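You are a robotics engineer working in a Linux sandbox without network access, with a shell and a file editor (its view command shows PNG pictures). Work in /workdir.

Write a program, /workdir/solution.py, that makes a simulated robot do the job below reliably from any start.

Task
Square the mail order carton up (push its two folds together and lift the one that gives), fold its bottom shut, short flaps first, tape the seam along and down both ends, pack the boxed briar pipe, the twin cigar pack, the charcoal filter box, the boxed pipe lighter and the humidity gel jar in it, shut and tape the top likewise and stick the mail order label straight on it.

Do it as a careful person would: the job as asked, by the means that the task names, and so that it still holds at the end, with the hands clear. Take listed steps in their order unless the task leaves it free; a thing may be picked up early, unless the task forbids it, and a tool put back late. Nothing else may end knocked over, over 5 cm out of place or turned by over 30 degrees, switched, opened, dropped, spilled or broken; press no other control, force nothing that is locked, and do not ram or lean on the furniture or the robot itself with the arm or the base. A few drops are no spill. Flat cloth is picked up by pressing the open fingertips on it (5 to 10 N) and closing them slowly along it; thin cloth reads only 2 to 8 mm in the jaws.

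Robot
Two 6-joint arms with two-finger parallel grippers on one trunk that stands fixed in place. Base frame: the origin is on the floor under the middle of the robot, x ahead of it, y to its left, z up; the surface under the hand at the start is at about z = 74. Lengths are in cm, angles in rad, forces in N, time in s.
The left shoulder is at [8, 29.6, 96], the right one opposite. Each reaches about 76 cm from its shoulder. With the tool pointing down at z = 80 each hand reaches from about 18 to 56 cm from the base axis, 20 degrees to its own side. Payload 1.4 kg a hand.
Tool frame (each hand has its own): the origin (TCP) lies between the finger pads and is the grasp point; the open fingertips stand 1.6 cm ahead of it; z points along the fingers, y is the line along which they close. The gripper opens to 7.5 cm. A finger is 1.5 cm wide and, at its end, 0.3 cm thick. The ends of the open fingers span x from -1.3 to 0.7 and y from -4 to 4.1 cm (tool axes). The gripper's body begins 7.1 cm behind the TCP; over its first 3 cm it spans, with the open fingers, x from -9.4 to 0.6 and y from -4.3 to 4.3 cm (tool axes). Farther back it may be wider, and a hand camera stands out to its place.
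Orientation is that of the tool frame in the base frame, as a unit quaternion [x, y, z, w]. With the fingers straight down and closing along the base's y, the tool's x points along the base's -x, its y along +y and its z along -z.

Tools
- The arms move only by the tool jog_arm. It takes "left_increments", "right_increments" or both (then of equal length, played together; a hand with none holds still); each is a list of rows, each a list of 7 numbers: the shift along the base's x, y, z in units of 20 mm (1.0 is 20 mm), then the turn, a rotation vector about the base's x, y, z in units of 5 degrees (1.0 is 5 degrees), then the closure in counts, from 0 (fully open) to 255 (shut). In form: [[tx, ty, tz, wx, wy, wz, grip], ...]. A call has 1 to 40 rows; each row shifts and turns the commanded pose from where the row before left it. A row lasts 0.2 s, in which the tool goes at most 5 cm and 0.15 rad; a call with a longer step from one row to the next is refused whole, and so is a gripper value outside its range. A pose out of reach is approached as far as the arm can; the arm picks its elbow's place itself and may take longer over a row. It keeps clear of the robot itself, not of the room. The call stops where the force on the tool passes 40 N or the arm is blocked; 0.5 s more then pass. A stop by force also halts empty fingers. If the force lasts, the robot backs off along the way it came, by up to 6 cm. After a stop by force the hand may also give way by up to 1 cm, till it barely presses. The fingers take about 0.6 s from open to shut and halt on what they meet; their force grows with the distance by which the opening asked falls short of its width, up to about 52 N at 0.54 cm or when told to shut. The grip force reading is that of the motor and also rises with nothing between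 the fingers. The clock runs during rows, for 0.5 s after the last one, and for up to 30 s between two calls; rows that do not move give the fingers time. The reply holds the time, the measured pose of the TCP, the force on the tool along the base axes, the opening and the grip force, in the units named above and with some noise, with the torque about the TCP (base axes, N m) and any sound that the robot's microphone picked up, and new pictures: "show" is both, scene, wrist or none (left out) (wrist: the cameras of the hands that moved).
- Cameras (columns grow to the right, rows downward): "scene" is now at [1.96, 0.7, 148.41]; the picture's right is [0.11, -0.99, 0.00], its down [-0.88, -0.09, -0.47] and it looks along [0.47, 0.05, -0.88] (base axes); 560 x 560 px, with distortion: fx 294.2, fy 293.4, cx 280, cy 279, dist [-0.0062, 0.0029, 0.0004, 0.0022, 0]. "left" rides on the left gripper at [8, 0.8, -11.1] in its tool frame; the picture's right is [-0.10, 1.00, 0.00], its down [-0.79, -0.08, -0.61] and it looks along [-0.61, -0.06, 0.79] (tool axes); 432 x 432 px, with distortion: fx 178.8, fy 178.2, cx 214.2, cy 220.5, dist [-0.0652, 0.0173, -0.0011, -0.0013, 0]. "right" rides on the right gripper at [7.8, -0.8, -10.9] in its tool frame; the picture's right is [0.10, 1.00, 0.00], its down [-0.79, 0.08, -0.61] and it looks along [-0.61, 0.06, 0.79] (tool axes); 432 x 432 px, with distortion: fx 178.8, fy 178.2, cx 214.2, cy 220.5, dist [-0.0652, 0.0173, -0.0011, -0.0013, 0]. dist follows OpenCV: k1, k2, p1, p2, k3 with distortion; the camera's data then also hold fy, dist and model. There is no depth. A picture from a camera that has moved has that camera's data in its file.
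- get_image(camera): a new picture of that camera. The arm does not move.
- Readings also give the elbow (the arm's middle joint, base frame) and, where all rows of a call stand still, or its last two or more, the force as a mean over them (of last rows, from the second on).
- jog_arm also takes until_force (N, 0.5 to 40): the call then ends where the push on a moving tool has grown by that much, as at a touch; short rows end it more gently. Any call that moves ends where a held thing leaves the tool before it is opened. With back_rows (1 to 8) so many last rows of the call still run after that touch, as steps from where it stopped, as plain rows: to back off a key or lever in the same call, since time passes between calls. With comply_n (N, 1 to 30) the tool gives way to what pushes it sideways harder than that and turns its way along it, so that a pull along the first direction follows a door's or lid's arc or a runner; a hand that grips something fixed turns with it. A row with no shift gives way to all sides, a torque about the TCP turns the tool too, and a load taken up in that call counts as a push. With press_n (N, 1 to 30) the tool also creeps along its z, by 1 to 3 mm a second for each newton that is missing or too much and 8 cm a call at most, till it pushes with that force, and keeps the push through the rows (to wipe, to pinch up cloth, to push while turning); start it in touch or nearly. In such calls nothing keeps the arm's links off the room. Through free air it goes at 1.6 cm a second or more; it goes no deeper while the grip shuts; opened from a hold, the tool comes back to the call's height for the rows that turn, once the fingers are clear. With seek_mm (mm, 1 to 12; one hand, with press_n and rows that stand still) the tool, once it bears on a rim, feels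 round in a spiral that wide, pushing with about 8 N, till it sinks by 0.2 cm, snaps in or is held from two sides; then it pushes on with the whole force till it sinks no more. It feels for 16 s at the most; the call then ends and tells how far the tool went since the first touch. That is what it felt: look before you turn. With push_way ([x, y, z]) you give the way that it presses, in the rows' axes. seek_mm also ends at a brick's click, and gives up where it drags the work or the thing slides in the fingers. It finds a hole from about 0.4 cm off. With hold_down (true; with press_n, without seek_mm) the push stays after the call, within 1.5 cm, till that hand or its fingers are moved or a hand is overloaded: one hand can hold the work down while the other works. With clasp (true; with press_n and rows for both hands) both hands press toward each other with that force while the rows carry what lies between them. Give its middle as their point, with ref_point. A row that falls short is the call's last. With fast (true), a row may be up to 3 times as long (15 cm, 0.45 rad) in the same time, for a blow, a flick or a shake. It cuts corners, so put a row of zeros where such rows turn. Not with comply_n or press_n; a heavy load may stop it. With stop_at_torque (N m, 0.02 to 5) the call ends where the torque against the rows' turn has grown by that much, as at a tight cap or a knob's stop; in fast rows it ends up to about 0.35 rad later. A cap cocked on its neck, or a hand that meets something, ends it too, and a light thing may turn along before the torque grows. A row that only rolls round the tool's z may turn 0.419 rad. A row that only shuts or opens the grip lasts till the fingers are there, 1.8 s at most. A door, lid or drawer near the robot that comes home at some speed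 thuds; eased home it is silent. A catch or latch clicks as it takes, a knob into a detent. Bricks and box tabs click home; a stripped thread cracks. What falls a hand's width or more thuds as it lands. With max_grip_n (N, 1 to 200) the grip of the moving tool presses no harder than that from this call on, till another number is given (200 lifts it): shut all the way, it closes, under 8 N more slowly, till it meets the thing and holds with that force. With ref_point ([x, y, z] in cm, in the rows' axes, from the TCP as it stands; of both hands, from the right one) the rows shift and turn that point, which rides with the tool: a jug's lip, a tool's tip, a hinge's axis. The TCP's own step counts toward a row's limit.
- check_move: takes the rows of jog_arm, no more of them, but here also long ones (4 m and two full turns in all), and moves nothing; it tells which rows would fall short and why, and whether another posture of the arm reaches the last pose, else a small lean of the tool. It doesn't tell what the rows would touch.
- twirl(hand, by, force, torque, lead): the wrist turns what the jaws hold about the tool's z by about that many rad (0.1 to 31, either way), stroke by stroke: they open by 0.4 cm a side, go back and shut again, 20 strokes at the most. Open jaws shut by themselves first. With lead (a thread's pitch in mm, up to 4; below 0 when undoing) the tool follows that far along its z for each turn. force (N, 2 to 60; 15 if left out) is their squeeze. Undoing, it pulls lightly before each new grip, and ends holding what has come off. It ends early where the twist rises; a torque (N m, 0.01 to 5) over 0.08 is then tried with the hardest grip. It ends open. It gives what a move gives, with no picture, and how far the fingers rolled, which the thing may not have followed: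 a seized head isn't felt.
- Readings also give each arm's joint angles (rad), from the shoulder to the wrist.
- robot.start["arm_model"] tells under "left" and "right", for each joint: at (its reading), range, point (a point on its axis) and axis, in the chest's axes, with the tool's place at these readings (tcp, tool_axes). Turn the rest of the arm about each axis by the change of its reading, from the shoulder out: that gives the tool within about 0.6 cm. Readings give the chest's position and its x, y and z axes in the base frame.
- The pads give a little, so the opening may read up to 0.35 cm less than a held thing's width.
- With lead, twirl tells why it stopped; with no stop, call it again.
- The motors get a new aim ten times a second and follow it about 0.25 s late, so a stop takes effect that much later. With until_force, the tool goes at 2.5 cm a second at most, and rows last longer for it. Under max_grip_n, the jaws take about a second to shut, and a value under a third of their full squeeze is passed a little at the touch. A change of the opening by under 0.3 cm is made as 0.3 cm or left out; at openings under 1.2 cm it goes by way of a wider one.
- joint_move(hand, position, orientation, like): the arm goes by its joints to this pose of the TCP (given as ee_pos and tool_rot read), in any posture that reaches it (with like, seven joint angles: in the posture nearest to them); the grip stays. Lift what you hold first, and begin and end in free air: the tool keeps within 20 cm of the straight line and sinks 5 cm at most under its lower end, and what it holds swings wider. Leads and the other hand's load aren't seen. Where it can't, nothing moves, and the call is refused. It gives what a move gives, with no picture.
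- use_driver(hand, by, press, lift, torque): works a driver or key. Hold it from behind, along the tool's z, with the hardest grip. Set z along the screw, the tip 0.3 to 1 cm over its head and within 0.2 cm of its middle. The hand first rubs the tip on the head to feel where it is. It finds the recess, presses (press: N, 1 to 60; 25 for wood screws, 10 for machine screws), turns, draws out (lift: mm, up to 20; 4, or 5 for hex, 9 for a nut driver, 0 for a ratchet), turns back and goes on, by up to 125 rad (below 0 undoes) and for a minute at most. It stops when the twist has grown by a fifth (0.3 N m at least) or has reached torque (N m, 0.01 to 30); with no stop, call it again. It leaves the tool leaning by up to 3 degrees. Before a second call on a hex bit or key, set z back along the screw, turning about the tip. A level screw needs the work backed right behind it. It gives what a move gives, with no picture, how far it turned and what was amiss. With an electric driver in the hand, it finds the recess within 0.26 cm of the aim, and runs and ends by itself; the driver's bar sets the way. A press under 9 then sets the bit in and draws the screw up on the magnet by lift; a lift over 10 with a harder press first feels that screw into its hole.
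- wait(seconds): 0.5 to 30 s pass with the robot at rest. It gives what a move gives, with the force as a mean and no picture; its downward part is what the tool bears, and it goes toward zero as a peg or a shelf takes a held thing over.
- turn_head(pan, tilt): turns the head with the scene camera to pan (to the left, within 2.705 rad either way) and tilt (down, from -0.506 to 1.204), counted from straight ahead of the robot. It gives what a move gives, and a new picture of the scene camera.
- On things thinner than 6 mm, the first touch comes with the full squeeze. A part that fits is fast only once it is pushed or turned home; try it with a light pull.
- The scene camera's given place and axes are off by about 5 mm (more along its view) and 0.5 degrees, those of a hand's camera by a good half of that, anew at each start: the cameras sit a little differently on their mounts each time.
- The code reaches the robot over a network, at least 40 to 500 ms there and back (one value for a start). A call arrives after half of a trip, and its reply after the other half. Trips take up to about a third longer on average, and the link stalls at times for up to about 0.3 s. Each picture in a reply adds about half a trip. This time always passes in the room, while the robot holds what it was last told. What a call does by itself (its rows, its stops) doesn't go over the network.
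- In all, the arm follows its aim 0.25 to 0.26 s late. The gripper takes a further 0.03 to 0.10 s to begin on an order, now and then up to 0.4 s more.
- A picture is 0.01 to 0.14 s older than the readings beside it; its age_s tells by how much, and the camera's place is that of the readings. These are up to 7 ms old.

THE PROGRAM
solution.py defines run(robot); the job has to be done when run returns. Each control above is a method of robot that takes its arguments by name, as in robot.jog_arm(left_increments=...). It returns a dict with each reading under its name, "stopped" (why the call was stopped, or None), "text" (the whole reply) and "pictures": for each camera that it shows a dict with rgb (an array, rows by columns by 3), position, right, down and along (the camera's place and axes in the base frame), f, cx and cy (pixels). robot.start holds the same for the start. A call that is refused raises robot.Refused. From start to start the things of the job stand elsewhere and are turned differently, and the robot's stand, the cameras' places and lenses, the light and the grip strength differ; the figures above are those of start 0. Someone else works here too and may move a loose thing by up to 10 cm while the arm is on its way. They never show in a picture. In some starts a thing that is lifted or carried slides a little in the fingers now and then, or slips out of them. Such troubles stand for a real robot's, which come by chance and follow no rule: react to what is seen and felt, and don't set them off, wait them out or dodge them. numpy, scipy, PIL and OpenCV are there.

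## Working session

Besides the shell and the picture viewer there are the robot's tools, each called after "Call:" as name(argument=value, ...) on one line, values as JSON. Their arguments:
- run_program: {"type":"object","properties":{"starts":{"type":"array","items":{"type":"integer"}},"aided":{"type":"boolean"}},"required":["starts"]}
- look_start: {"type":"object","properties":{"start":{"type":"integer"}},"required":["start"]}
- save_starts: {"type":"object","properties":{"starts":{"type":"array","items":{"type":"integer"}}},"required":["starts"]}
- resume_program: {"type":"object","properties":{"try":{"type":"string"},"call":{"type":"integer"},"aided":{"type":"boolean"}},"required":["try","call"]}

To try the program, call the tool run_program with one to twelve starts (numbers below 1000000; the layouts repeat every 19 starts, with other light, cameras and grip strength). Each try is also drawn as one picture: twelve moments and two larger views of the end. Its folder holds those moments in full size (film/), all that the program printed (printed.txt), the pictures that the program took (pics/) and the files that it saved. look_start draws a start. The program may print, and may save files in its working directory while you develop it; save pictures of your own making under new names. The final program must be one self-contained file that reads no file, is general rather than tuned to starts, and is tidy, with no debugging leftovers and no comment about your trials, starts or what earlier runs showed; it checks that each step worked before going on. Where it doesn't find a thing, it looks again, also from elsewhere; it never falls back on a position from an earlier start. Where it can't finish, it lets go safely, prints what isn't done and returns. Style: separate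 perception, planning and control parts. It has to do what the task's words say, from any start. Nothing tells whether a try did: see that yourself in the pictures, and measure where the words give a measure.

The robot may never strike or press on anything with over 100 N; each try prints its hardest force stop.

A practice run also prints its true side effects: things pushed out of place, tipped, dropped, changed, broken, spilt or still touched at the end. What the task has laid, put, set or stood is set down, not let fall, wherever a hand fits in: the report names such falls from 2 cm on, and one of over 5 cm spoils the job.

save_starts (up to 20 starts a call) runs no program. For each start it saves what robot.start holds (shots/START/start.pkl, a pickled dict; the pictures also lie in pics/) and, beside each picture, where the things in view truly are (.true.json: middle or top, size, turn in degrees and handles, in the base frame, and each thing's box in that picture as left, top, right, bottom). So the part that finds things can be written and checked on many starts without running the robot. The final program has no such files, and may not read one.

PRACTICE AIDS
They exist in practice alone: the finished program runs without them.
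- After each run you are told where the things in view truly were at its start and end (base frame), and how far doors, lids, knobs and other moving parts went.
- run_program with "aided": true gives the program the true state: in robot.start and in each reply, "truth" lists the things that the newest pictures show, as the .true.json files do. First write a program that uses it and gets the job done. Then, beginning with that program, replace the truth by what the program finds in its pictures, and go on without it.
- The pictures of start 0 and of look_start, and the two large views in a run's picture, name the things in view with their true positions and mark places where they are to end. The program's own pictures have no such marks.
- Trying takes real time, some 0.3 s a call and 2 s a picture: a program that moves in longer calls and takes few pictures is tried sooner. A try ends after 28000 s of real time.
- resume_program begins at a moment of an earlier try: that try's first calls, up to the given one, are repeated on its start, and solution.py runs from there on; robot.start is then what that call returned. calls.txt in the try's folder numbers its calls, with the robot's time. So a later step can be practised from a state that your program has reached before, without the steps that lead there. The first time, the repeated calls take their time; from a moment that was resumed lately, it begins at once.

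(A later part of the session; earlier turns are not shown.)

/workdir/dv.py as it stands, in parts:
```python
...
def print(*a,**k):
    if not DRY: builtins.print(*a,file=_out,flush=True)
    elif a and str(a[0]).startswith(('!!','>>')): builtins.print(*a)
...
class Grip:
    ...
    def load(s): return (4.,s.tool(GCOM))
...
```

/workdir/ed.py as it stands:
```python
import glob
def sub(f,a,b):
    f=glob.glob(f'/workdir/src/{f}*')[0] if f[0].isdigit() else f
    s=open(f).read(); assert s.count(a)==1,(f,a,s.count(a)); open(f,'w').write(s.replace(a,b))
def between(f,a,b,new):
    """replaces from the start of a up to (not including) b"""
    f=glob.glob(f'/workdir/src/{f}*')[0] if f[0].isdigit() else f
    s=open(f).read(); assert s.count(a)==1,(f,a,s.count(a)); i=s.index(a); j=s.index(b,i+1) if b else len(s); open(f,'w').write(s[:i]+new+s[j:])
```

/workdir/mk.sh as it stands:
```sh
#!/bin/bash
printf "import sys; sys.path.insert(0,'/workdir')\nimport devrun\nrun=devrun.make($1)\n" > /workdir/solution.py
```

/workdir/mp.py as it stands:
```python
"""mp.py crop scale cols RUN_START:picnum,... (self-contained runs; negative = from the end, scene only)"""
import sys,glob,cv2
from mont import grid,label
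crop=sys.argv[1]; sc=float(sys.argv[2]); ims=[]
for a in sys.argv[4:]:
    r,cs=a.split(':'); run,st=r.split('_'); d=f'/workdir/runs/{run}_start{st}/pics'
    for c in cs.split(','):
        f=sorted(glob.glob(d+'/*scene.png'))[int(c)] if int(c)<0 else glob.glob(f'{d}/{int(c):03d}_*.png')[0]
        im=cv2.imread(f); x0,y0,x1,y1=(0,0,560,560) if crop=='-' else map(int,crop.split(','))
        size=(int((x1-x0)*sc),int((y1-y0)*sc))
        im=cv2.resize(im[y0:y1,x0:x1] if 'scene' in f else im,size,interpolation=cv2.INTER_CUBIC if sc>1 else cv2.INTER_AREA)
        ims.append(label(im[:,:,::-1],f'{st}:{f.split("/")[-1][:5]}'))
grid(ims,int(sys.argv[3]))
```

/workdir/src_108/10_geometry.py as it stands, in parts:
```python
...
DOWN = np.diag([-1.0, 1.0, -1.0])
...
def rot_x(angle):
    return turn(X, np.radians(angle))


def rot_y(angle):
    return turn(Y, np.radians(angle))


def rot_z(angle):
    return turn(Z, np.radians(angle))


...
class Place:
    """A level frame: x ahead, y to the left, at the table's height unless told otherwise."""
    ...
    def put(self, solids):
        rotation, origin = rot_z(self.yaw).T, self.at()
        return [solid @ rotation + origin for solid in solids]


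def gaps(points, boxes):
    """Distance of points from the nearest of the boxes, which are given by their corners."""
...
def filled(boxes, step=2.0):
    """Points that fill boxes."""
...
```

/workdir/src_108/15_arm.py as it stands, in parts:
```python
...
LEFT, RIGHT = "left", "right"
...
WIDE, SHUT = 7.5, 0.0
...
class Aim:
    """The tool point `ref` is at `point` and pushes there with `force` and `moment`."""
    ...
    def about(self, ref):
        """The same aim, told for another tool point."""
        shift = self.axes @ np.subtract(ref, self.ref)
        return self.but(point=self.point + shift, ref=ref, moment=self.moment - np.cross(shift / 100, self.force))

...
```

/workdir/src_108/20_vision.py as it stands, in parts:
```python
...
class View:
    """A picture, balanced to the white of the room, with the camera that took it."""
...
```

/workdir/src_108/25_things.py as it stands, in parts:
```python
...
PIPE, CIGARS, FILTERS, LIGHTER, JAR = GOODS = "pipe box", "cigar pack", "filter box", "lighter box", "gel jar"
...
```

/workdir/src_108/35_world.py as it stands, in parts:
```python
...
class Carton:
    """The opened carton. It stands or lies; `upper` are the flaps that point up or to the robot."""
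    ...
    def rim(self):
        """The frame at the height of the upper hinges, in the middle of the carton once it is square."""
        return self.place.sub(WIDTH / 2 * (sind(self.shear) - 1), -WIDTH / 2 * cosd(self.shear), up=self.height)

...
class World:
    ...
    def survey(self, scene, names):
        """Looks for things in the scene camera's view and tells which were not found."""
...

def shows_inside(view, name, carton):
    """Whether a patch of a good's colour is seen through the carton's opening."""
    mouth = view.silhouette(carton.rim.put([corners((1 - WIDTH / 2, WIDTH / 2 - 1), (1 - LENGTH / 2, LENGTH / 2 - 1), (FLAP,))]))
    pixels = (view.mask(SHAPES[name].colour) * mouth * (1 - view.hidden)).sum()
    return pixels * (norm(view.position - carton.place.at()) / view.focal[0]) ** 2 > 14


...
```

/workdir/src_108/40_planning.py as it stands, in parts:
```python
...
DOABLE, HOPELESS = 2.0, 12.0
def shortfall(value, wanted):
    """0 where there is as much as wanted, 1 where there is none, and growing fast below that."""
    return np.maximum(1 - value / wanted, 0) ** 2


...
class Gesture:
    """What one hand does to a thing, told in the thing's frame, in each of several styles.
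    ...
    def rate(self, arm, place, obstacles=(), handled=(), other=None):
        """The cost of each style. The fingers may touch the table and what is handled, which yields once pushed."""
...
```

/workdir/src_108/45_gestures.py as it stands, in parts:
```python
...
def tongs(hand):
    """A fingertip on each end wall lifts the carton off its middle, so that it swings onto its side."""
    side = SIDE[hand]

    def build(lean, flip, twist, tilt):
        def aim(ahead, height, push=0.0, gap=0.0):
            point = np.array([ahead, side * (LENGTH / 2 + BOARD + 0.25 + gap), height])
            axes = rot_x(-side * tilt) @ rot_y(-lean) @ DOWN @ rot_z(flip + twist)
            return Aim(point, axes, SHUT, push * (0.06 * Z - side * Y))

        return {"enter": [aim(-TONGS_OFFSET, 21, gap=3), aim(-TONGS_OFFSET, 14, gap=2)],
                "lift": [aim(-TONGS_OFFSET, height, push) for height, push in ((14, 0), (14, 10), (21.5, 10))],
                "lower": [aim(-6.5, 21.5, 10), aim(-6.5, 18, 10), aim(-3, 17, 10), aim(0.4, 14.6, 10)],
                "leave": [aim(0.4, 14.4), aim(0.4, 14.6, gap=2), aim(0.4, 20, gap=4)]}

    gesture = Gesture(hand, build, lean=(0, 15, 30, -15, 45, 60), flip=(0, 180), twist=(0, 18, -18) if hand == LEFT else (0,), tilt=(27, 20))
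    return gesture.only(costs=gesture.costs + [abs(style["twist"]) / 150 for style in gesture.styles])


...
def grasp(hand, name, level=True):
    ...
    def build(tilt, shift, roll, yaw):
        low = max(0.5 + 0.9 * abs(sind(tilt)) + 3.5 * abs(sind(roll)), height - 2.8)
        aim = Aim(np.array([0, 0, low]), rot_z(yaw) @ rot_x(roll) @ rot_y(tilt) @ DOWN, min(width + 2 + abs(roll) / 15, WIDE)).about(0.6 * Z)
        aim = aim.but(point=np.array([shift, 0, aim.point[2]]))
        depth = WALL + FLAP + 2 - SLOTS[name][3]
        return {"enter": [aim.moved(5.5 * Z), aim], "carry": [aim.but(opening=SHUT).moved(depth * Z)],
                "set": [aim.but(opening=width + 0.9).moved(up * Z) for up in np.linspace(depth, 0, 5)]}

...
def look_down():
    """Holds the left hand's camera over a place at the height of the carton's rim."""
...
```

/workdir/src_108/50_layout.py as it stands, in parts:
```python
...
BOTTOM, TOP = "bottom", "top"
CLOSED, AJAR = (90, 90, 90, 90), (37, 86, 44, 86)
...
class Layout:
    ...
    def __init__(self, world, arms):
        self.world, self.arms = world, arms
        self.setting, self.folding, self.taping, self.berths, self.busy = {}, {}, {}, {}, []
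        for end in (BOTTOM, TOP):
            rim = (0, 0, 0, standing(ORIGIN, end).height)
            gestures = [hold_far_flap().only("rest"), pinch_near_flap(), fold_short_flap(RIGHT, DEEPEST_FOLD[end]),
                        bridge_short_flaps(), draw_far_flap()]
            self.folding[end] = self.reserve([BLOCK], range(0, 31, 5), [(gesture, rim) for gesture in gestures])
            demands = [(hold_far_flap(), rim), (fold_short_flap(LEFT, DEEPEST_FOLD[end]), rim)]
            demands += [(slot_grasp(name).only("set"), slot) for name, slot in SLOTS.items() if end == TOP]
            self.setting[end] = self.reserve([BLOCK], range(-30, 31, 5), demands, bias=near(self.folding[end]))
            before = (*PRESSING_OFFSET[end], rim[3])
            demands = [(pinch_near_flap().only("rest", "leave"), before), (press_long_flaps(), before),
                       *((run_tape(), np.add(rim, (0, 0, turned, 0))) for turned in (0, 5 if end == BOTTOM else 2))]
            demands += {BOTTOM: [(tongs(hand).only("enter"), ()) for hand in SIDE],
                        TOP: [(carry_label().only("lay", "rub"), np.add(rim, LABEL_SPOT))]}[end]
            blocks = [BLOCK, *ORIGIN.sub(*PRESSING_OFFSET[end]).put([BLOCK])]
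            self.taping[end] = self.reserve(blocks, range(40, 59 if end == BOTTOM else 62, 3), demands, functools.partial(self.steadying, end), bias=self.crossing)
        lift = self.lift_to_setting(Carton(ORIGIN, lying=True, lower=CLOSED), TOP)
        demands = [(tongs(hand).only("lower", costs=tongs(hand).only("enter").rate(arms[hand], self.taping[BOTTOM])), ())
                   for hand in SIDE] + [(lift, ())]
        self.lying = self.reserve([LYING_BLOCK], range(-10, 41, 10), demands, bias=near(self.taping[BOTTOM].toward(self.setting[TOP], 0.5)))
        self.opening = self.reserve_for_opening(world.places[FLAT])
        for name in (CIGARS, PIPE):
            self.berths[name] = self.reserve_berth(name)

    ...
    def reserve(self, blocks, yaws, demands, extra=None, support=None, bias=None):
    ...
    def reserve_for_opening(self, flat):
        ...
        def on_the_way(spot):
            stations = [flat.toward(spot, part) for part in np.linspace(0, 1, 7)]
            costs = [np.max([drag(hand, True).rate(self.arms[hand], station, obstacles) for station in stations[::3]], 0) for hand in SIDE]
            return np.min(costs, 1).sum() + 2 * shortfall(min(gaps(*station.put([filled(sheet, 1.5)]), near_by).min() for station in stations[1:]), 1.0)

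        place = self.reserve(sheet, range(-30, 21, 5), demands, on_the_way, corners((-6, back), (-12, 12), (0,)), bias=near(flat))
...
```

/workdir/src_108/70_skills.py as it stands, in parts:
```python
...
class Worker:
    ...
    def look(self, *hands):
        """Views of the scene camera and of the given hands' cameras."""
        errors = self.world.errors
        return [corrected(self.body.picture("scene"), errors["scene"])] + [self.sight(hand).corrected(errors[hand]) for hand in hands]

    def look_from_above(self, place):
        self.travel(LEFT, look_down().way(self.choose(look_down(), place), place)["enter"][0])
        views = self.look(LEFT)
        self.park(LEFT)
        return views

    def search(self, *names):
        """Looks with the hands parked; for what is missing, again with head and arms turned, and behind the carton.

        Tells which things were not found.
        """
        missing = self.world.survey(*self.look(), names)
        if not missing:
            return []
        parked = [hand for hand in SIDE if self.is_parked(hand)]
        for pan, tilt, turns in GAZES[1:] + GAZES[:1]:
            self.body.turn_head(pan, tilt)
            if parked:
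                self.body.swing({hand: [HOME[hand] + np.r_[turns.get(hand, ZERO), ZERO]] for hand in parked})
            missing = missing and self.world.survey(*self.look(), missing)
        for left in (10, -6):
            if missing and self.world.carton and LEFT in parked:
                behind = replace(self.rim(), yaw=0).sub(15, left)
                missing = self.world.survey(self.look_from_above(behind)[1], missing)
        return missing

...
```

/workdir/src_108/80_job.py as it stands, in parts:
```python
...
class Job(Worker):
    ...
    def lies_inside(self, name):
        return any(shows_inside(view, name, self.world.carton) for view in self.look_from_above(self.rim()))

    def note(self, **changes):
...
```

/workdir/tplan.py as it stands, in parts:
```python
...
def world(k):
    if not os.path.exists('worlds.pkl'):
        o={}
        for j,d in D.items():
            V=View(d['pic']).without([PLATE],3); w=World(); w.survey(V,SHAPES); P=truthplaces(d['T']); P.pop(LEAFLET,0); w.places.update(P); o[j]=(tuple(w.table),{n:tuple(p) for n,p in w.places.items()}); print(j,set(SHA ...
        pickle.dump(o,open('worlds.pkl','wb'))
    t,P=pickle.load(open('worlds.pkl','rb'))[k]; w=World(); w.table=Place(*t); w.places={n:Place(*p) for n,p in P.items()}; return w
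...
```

View /workdir/v/a.png

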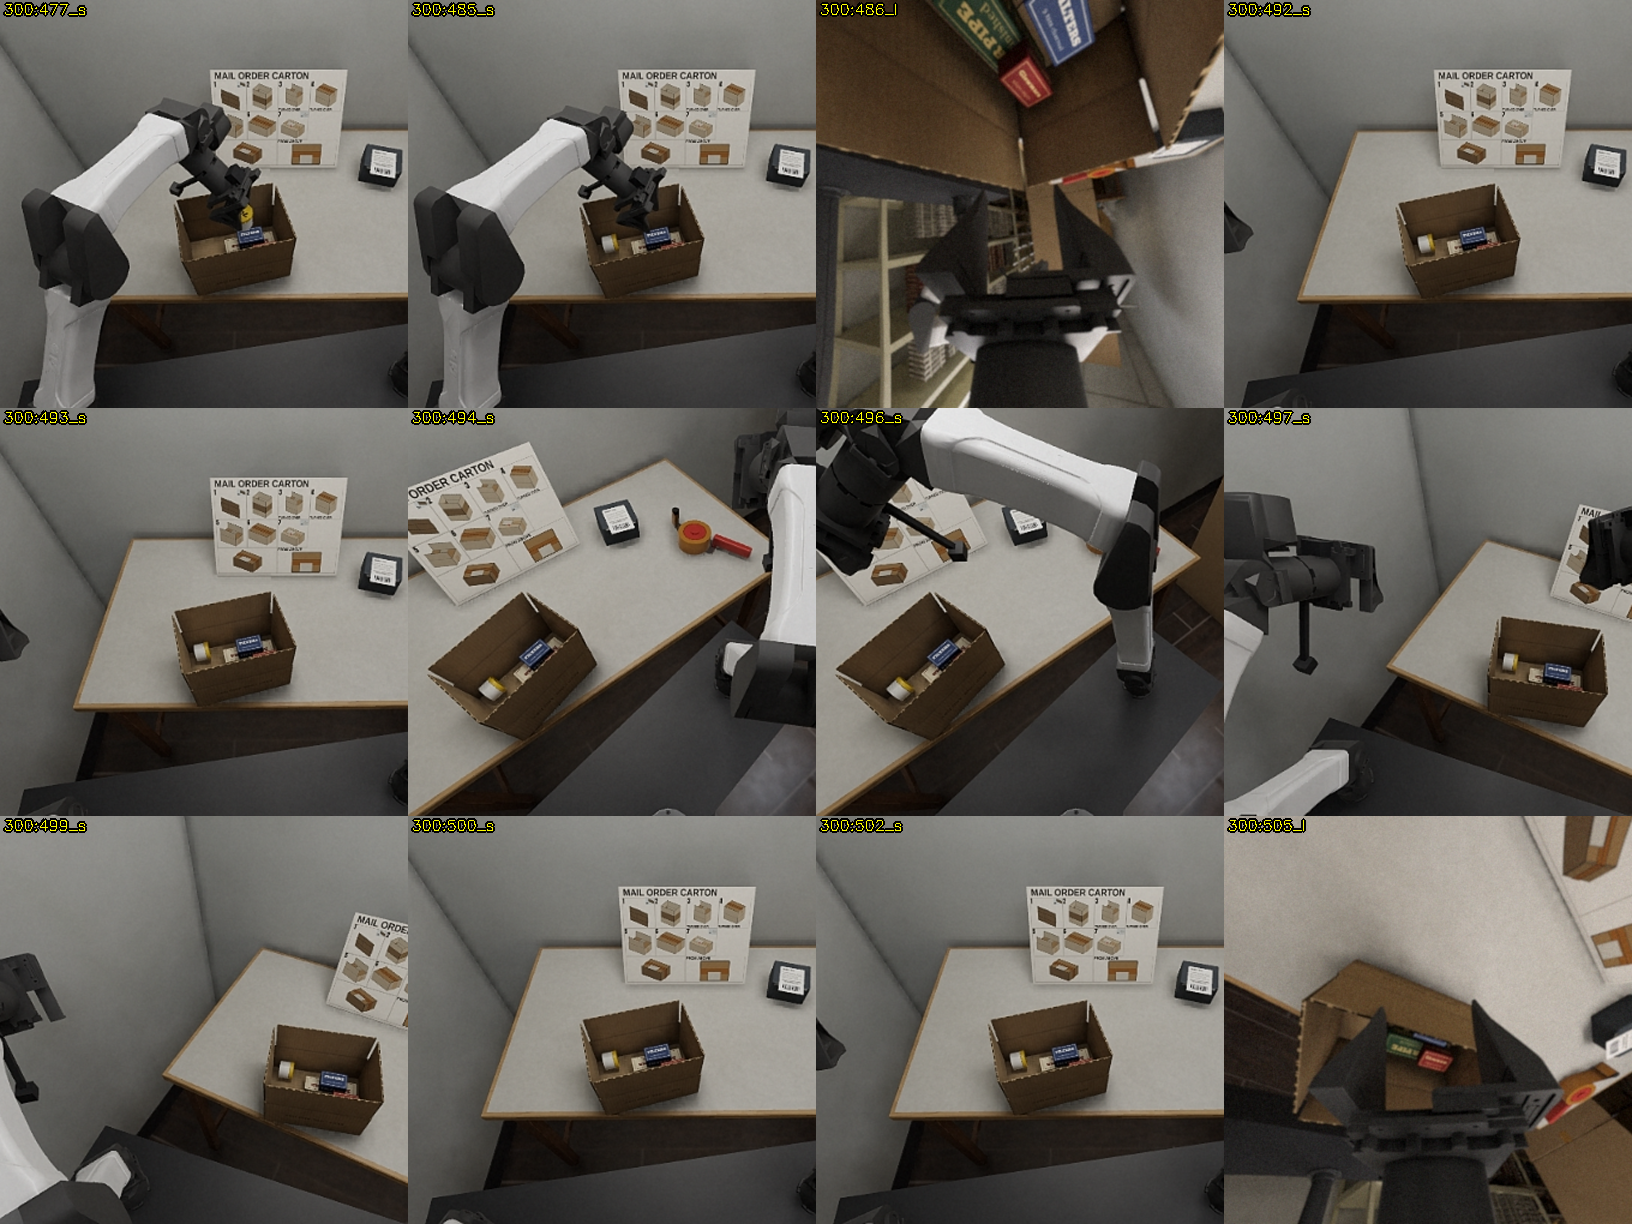

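```bash
cd /workdir && python3 mp.py 130,170,330,340 2.2 3 108_300:468,470,471,477,485,492; sed -n '/^SHAPES/,/^}/p' src/25_things.py | cut -c1-200 | head -20
```

```text
(748, 1320, 3)
SHAPES = {
    FLAT: Shape.flat_carton(),
    GUN: Shape.gun(),
    FEEDER: Shape.feeder(),
    PIPE: Shape.box("green", 14.0, 4.8, 3.8),
    JAR: Shape.box("yellow", 4.9, 4.9, 3.9, solids=[cylinder(0, 0, 2.45, (2.9, 3.9))], period=10.0),
    FILTERS: Shape.box("blue", 7.0, 4.5, 3.5),
    LIGHTER: Shape.box("red", 6.5, 4.2, 2.8),
    LEAFLET: Shape.leaflet(),
    CIGARS: Shape.box("ivory", 14.0, 4.4, 2.6),
}
```

View /workdir/v/a.png

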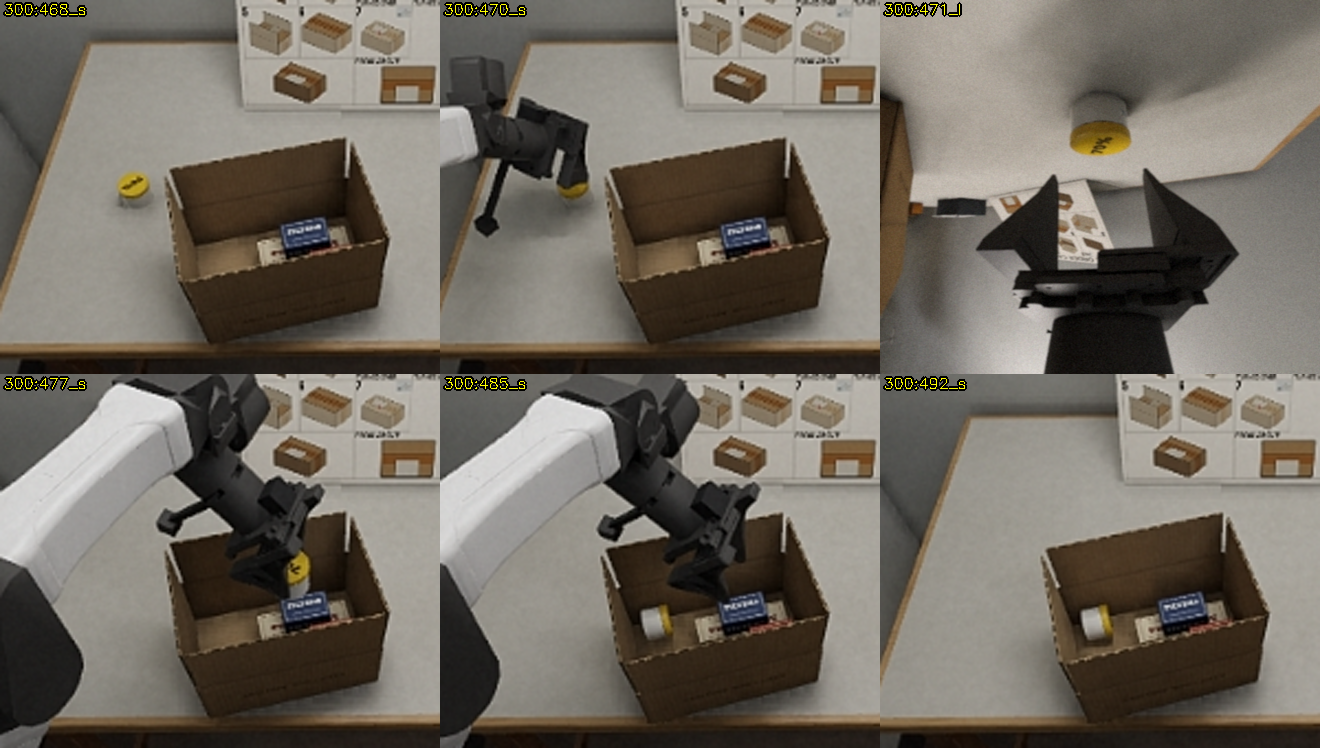

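```bash
cd /workdir && python3 mp.py 200,160,380,340 2.2 4 $(for s in 301 302 303 304 305 306 307 308 309 310 311; do echo 108_$s:-1; done) && cp v/a.png v/b.png; python3 - <<'EOF'
import cv2,glob
from mont import grid,label
im=cv2.imread('runs/108_start308/film.png'); print(im.shape)
print(cv2.imread(sorted(glob.glob('runs/108_start308/film/*'))[-1]).shape)
EOF
```

```text
(1188, 1584, 3)
(1000, 1280, 3)
(400, 640, 3)
```

View /workdir/v/b.png

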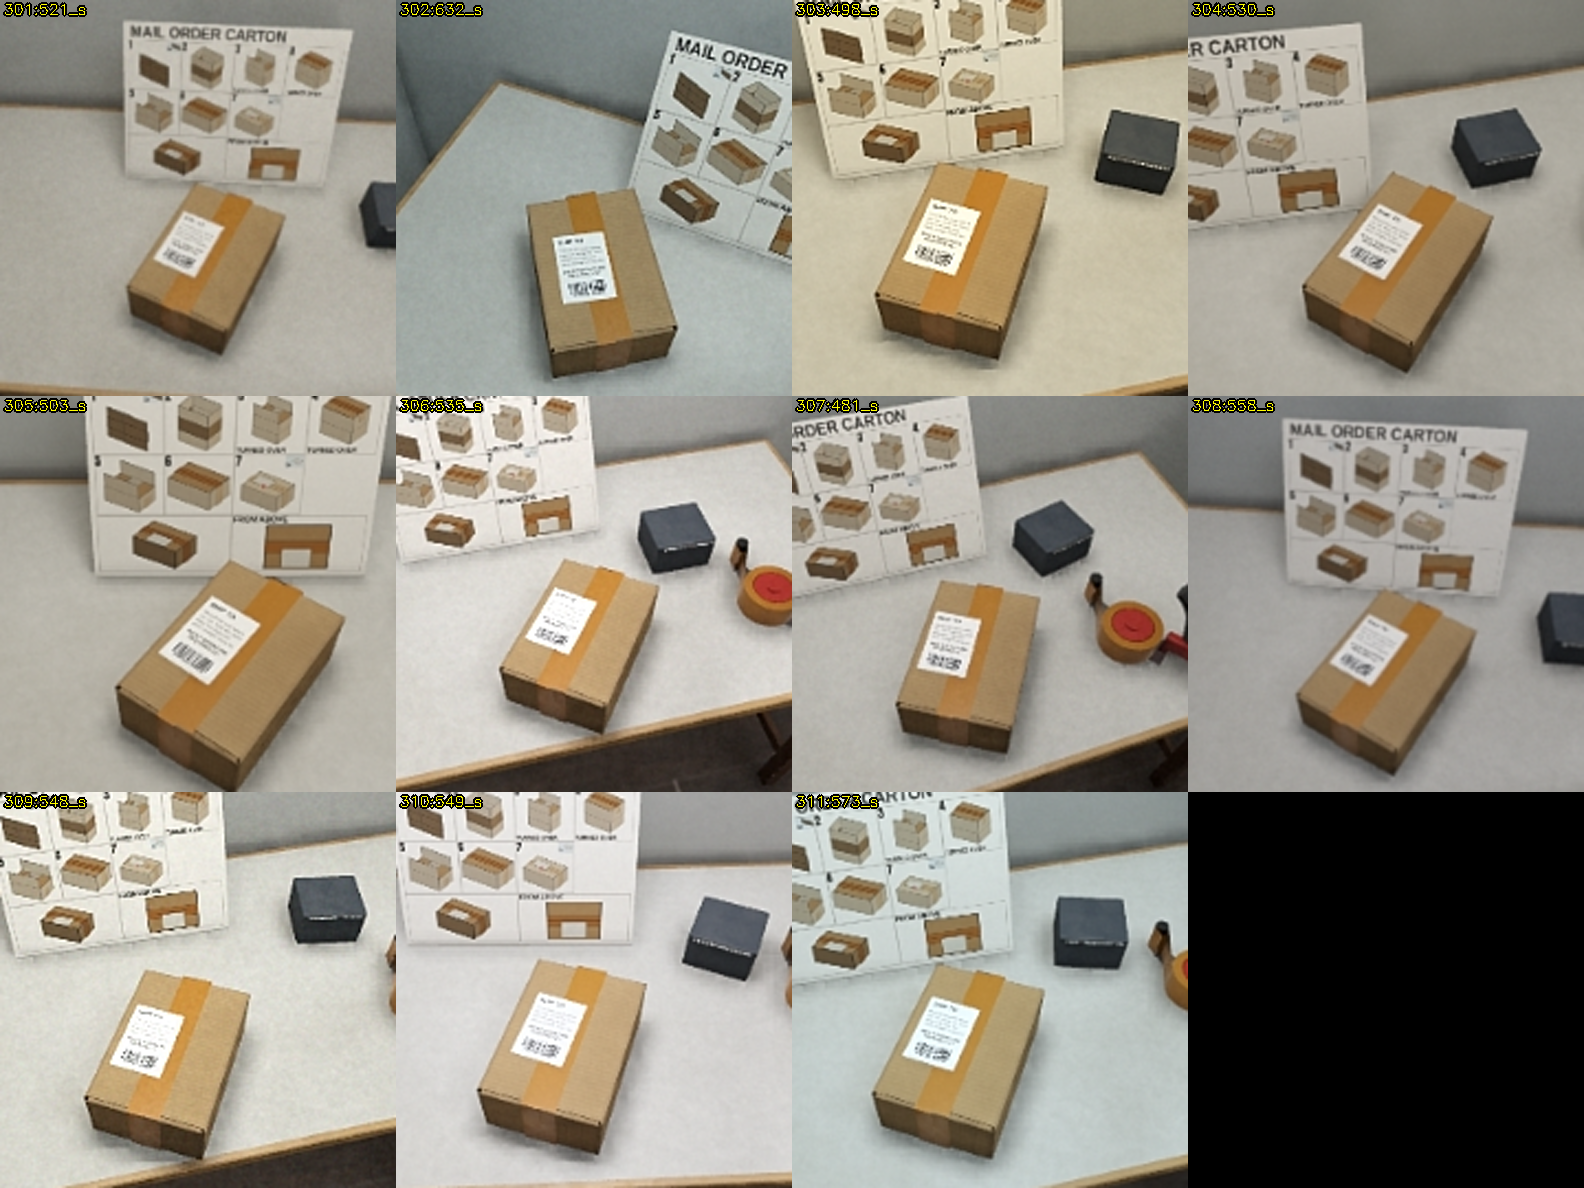

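View /workdir/runs/108_start308/film.png

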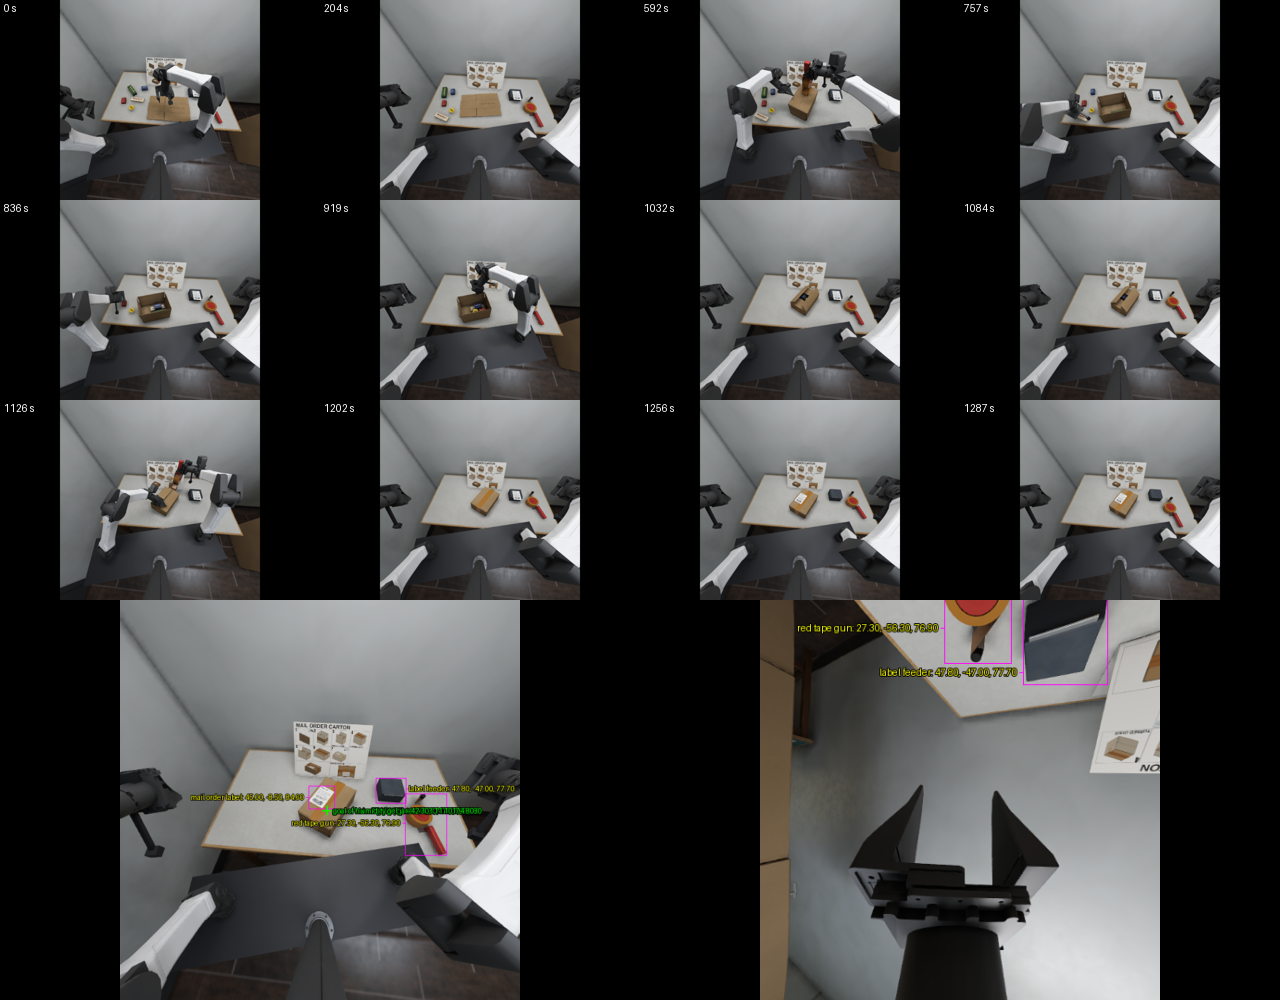

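```bash
cd /workdir && cat src/60_control.py; for s in 300 308 309 311; do echo $s; grep -v "jog_arm$\|get_image$" runs/108_start$s/calls.txt | cut -c1-200 | tr '\n' ';'; echo; done
```

```text
# ======================================================================================
# Control
# ======================================================================================

ROW_TIME, ROW_SHIFT, ROW_TURN, ROWS_PER_CALL = 0.2, 4.6, 0.14, 40
FRICTION_LAG = np.radians([0.2, 0.47, 0.36, 0.26, 0.45, 0.3])
SAG = np.radians([0.0, 0.15, -0.24, 0.08, -0.04, 0.09])
HARDEST_GRIP = 200
SLIPPED = re.compile(r"row (?P<row>\d+) \((?P<hand>left|right) hand\): the held thing left")
FELL_SHORT = re.compile(r"(?P<hand>left|right) hand out of reach.*?row (?P<row>\d+).*?short by (?P<by>[\d.]+) cm")


class Trouble(Exception):
    """A step did not work."""


def expect(condition, trouble):
    if not condition:
        raise Trouble(trouble)


@dataclass
class Cargo:
    """What a hand carries, in tool axes."""
    boxes: list = ()
    weight: float = 0.0
    centre: np.ndarray = field(default_factory=ZERO.copy)

    @classmethod
    def of(cls, boxes, aim, weight, centre):
        return cls([(box - aim.tcp) @ aim.axes for box in boxes], weight, (centre - aim.tcp) @ aim.axes)

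    @property
    def balls(self):
        return np.pad(filled(self.boxes, 2.5), ((0, 0), (0, 1))) if self.boxes else ()


class Hand:
    """One soft arm: it pushes by being told to go beyond where it is meant to be."""

    def __init__(self, name, reply):
        self.name, self.arm, self.cargo = name, Arm(name), Cargo()
        self.read(reply)
        self.aim = Aim(ZERO, DOWN, self.width)
        self.give_in()
        self.adrift = False

    def read(self, reply):
        self.readings = np.array(reply[self.name + "_joint angles"], float)[[0, 1, 3, 4, 5, 6]]
        self.width = reply[self.name + "_grip_width"]
        self.read_pose = (np.array(reply[self.name + "_ee_pos"], float),
                          Rotation.from_quat(reply[self.name + "_tool_rot"]).as_matrix())

    def give_in(self):
        """Takes the measured pose as the aim, as the robot does after a stop."""
        self.aim, self.wanted = self.pose(), self.joints
        self.told, self.told_pose = self.readings, self.read_pose
        self.lag = self.trim = np.zeros(6)
        self.adrift = True

    def recalibrate(self, arm):
        self.wanted = self.wanted + arm.offsets - self.arm.offsets
        self.arm = arm
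        self.aim = self.pose(self.wanted)

    @property
    def joints(self):
        return self.readings + self.arm.offsets

    def pose(self, joints=None):
        tcp, axes, _, _ = self.arm.chain(self.joints if joints is None else joints)
        return Aim(tcp + axes @ self.aim.ref, axes, self.aim.opening, ref=self.aim.ref)

    @property
    def miss(self):
        return self.pose().point - self.aim.point

    def balls(self, loaded=True):
        return self.arm.balls(self.joints, self.width, self.cargo.balls if loaded else ())

    def held_boxes(self):
        pose = self.pose()
        return [pose.tcp + box @ pose.axes.T for box in self.cargo.boxes]

    def order(self, joints, aim):
        """The joint readings to ask for, so that the arm gets to `joints` and pushes as aimed."""
        tcp, axes, _, _ = self.arm.chain(joints)
        strain = self.arm.strain(joints, aim.point, aim.force, aim.moment)
        strain = strain + self.arm.strain(joints, tcp + axes @ self.cargo.centre, self.cargo.weight * Z)
        self.lag = np.clip(self.lag + 2 * (joints - self.wanted), -FRICTION_LAG, FRICTION_LAG)
        self.trim = self.trim * np.exp(-3 * np.abs(joints - self.wanted).max())
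        self.wanted, self.aim = joints, aim
        order = joints + strain + self.lag + SAG + self.trim - self.arm.offsets
        return np.clip(order, JOINT_LOW - 0.02, JOINT_HIGH + 0.02)

    def trail(self, order, count):
        return np.linspace(self.told, order, count + 1)

    def rows_needed(self, order):
        tcps, axes, _, _ = Arm(self.name).chain(self.trail(order, 8))
        shifts, turns = norm(np.diff(tcps, axis=0)), norm(to_rotvec(axes[1:] @ axes[:-1].swapaxes(1, 2)))
        return int(8 * max(shifts.max() / ROW_SHIFT, turns.max() / ROW_TURN)) + 1

    def tell(self, order):
        self.told, self.told_pose = order, Arm(self.name).chain(order)[:2]

    def row(self, order):
        tcp, axes = self.told_pose
        self.tell(order)
        shift, turned = self.told_pose[0] - tcp, np.degrees(to_rotvec(self.told_pose[1] @ axes.T))
        return [*(shift / 2).tolist(), *(turned / 5).tolist(), int(round(255 * (1 - np.clip(self.aim.opening / WIDE, 0, 1))))]

    def halt(self, before, order, short):
        """Notes that the rows have ended `short` cm before an order."""
        length = norm(np.subtract(*Arm(self.name).chain(np.array([before, order]))[0]))
        self.tell(order + (before - order) * min(short / (length + 1e-6), 1))
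        self.adrift = True


class Body:
    """Moves the two arms and takes pictures."""

    def __init__(self, robot):
        self.robot = robot
        self.hands = {name: Hand(name, robot.start) for name in SIDE}
        self.left, self.right = self.hands[LEFT], self.hands[RIGHT]
        self.heard = ""

    def play(self, steps, **options):
        """Sends steps, each {hand: (joints, aim)}, as rows.

        It goes on where a mere flap has left the fingers, or where a row has fallen a little short.
        """
        hands = {name: self.hands[name] for name in steps[0]}
        rows, trails, owners = {name: [] for name in hands}, {name: [hand.told] for name, hand in hands.items()}, [0]
        for k, step in enumerate(steps):
            orders = {name: hand.order(*step[name]) for name, hand in hands.items()}
            count = max(hand.rows_needed(orders[name]) for name, hand in hands.items())
            owners += [k] * count
            for name, hand in hands.items():
                trails[name] += list(hand.trail(orders[name], count)[1:])
                rows[name] += [hand.row(order) for order in trails[name][-count:]]
        still = {name: (hand.wanted, hand.aim) for name, hand in self.hands.items()}
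        for first in range(0, len(owners) - 1, ROWS_PER_CALL):
            increments = {name + "_increments": rows[name][first:first + ROWS_PER_CALL] for name in hands}
            try:
                reply = self.take(self.robot.jog_arm(**increments, **options), hands)
            except self.robot.Refused as refusal:
                for name, hand in hands.items():
                    hand.tell(trails[name][first])
                raise Trouble(f"a move was refused: {refusal}") from refusal
            slip, short = SLIPPED.search(reply["stopped"] or ""), FELL_SHORT.search(reply["text"])
            if slip and not self.hands[slip["hand"]].cargo.weight:
                return self.play([{**still, **step} for step in steps[owners[first + int(slip["row"])]:]], **options)
            expect(not reply["stopped"], reply["stopped"])
            if short:
                row = first + int(short["row"])
                for name, hand in hands.items():
                    hand.halt(*trails[name][row - 1:row + 1], float(short["by"]) * (name == short["hand"]))
                expect(float(short["by"]) < 3, f"the {short['hand']} arm is hemmed in")
                return self.play(steps[owners[row] + 1:], **options) if owners[row] < owners[-1] else None

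    def take(self, reply, moving):
        self.heard += reply.get("heard") or ""
        for name, hand in self.hands.items():
            if name in moving:
                hand.read(reply)
            if reply["stopped"]:
                hand.give_in()
            hand.read(reply)
        return reply

    def regain(self, name):
        """A stop leaves the robot's commanded pose uncertain. A move to a given pose, in free air, makes it known again."""
        hand = self.hands[name]
        if hand.adrift:
            tcp, axes = hand.told_pose
            with contextlib.suppress(self.robot.Refused):
                reply = self.robot.joint_move(hand=name, position=tcp.tolist(), like=np.insert(hand.told, 2, 0).tolist(),
                                              orientation=Rotation.from_matrix(axes).as_quat().tolist())
                hand.adrift = bool(self.take(reply, [name])["stopped"])

    def move(self, left=None, right=None, speed=10.0, hold=0, **options):
        """Takes the hands in step through their aims, on straight lines."""
        ways = {name: way if isinstance(way, list) else [way] for name, way in ((LEFT, left), (RIGHT, right)) if way}
        starts = {name: self.hands[name].aim for name in ways}
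        steps = []
        for k in range(max(map(len, ways.values()))):
            ends = {name: way[min(k, len(way) - 1)] for name, way in ways.items()}
            time = max(starts[name].time_to(ends[name], speed) for name in ways)
            for part in np.linspace(0, 1, int(time / ROW_TIME) + 2)[1:]:
                aims = {name: starts[name].toward(ends[name], part) for name in ways}
                steps.append({name: (self.hands[name].arm.reach(aim), aim) for name, aim in aims.items()})
            starts = ends
        self.play(steps + steps[-1:] * hold, **options)

    def swing(self, routes, opening=None, pace=1.0):
        """Takes hands through postures, {hand: [joints]}, on straight lines of their joints."""
        paths = {name: np.array([self.hands[name].wanted, *route]) for name, route in routes.items()}
        lengths = {name: np.cumsum(np.r_[0, np.abs(np.diff(path, axis=0)).max(1) + 1e-6]) for name, path in paths.items()}
        count = int(max(length[-1] for length in lengths.values()) / (0.09 * pace)) + 1
        steps = []
        for part in np.cumsum(np.r_[0.25, 0.6, np.ones(count), 0.6, 0.25]) / (count + 1.7):
            step = {}
            for name, path in paths.items():
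                joints = np.array([np.interp(part * lengths[name][-1], lengths[name], angles) for angles in path.T])
                aim = self.hands[name].pose(joints)
                step[name] = joints, aim if opening is None else aim.but(opening=opening)
            steps.append(step)
        self.play(steps)

    def relax(self):
        """Takes all push off the hands, where they are."""
        for hand in self.hands.values():
            hand.aim, hand.wanted = hand.pose(), hand.joints
        self.move(self.left.aim, self.right.aim, hold=3)

    def settle(self, *names):
        """Takes out what friction has left between the aims and the measured poses."""
        for name in names:
            hand = self.hands[name]
            hand.trim = hand.trim + np.clip(hand.wanted - hand.joints, -0.015, 0.015)
        self.move(**{name: self.hands[name].aim for name in names})

    def grip(self, name, opening=SHUT, force=HARDEST_GRIP):
        """Shuts or opens the fingers and gives their opening."""
        self.move(**{name: self.hands[name].aim.but(opening=opening)}, hold=4, max_grip_n=force)
        return self.hands[name].width

    def turn_head(self, pan, tilt):
        self.robot.turn_head(pan=pan, tilt=tilt)

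    def picture(self, camera):
        """A view in which all that the robot itself covers is marked as hidden."""
        view = View(self.robot.get_image(camera=camera)["pictures"][camera])
        for hand in self.hands.values():
            centres, radii = hand.balls(loaded=False)
            view = view.without_balls(centres, 1.15 * radii + 0.7)
        return view.without([PLATE], 3) if camera == "scene" else view


300
2 4.6 s turn_head;356 860.6 s turn_head;359 867.9 s turn_head;361 874.4 s turn_head;461 1076.3 s joint_move;464 1078.7 s turn_head;467 1086.1 s turn_head;470 1093.0 s turn_head;
308
2 6.4 s turn_head;453 1076.4 s joint_move;455 1082.9 s joint_move;
309
2 6.2 s turn_head;275 682.6 s joint_move;277 688.4 s joint_move;427 988.3 s joint_move;505 1170.9 s joint_move;506 1171.8 s joint_move;
311
2 4.7 s turn_head;281 717.7 s joint_move;283 723.6 s joint_move;461 1117.1 s joint_move;463 1123.3 s joint_move;535 1306.0 s joint_move;537 1312.1 s joint_move;
```

```bash
cd /workdir && cat > e.py <<'EOF'
from ed import *
sub('70','''        for left in (10, -6):
            if missing and self.world.carton and LEFT in parked:
                behind = replace(self.rim(), yaw=0).sub(15, left)
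                missing = self.world.survey(self.look_from_above(behind)[1], missing)
''','''        for left in (10, -6):
            if missing and self.world.carton and LEFT in parked:
                behind = replace(self.rim(), yaw=0).sub(15, left)
                missing = self.world.survey(self.look_from_above(behind)[-1], missing)
''')
sub('70','''    def look_from_above(self, place):
''','''    def look_from_above(self, place):
        """Views of the scene camera and, if it can be held over the place, of the left hand's camera."""
        if self.rate(look_down(), place).min() > HOPELESS:
            return self.look()
''')
sub('35','''def shows_inside(view, name, carton):
    """Whether a patch of a good's colour is seen through the carton's opening."""''','''def shows_inside(view, name, carton, area=14):
    """Whether a patch of a good's colour, of at least the given area, is seen through the carton's opening."""''')
sub('35','''view.focal[0]) ** 2 > 14''','''view.focal[0]) ** 2 > area''')
sub('80','''        return any(shows_inside(view, name, self.world.carton) for view in self.look_from_above(self.rim()))
''','''        """A good that has tumbled shows only a little of its colour."""
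        return any(shows_inside(view, name, self.world.carton, 3) for view in self.look() + self.look_from_above(self.rim()))
''')
sub('45','''    gesture = Gesture(hand, build, lean=(0, 15, 30, -15, 45, 60), flip=(0, 180), twist=(0, 18, -18) if hand == LEFT else (0,), tilt=(27, 20))
''','''    twists = (0, 18, -18) if hand == LEFT else (0,)
    gesture = Gesture(hand, build, lean=(0, 15, 30, -15, 45, 60), flip=(0, 180), twist=twists, tilt=(27, 20))
''')
sub('45','''        aim = Aim(np.array([0, 0, low]), rot_z(yaw) @ rot_x(roll) @ rot_y(tilt) @ DOWN, min(width + 2 + abs(roll) / 15, WIDE)).about(0.6 * Z)
''','''        opening = min(width + 2 + abs(roll) / 15, WIDE)
        aim = Aim(np.array([0, 0, low]), rot_z(yaw) @ rot_x(roll) @ rot_y(tilt) @ DOWN, opening).about(0.6 * Z)
''')
sub('50','''            self.taping[end] = self.reserve(blocks, range(40, 59 if end == BOTTOM else 62, 3), demands, functools.partial(self.steadying, end), bias=self.crossing)
''','''            yaws = range(40, 59 if end == BOTTOM else 62, 3)
            self.taping[end] = self.reserve(blocks, yaws, demands, functools.partial(self.steadying, end), bias=self.crossing)
''')
sub('50','''            return np.min(costs, 1).sum() + 2 * shortfall(min(gaps(*station.put([filled(sheet, 1.5)]), near_by).min() for station in stations[1:]), 1.0)
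''','''            room = min(gaps(*station.put([filled(sheet, 1.5)]), near_by).min() for station in stations[1:])
            return np.min(costs, 1).sum() + 2 * shortfall(room, 1.0)
''')
EOF
python3 e.py; export OMP_NUM_THREADS=1; python3 - <<'EOF'
from lib import *
import json
def V(n):
    f=f'runs/108_start300/pics/{n}_scene.'
    return View({**json.load(open(f+'json')),'rgb':cv2.imread(f+'png')[:,:,::-1]})
c=Carton(Place(43.5,0.1,7),lower=CLOSED)
for n in (468,492,500):
    print(n,[a for a in (0.5,1,2,3,4,5,6,8,10) if shows_inside(V(n),JAR,c,a)])
EOF
./mk.sh "last=14,show=(10,)"
```

```text
468 []
492 [0.5, 1, 2, 3, 4, 5]
500 [0.5, 1, 2, 3, 4, 5]
```

```bash
cd /workdir && sed -i 's/self.world.carton, 3) for view/self.world.carton, 2) for view/' src/80_job.py && rm -rf src_109 && cp -r src src_109 && cat solution.py
```

```text
import sys; sys.path.insert(0,'/workdir')
import devrun
run=devrun.make(last=14,show=(10,))
```

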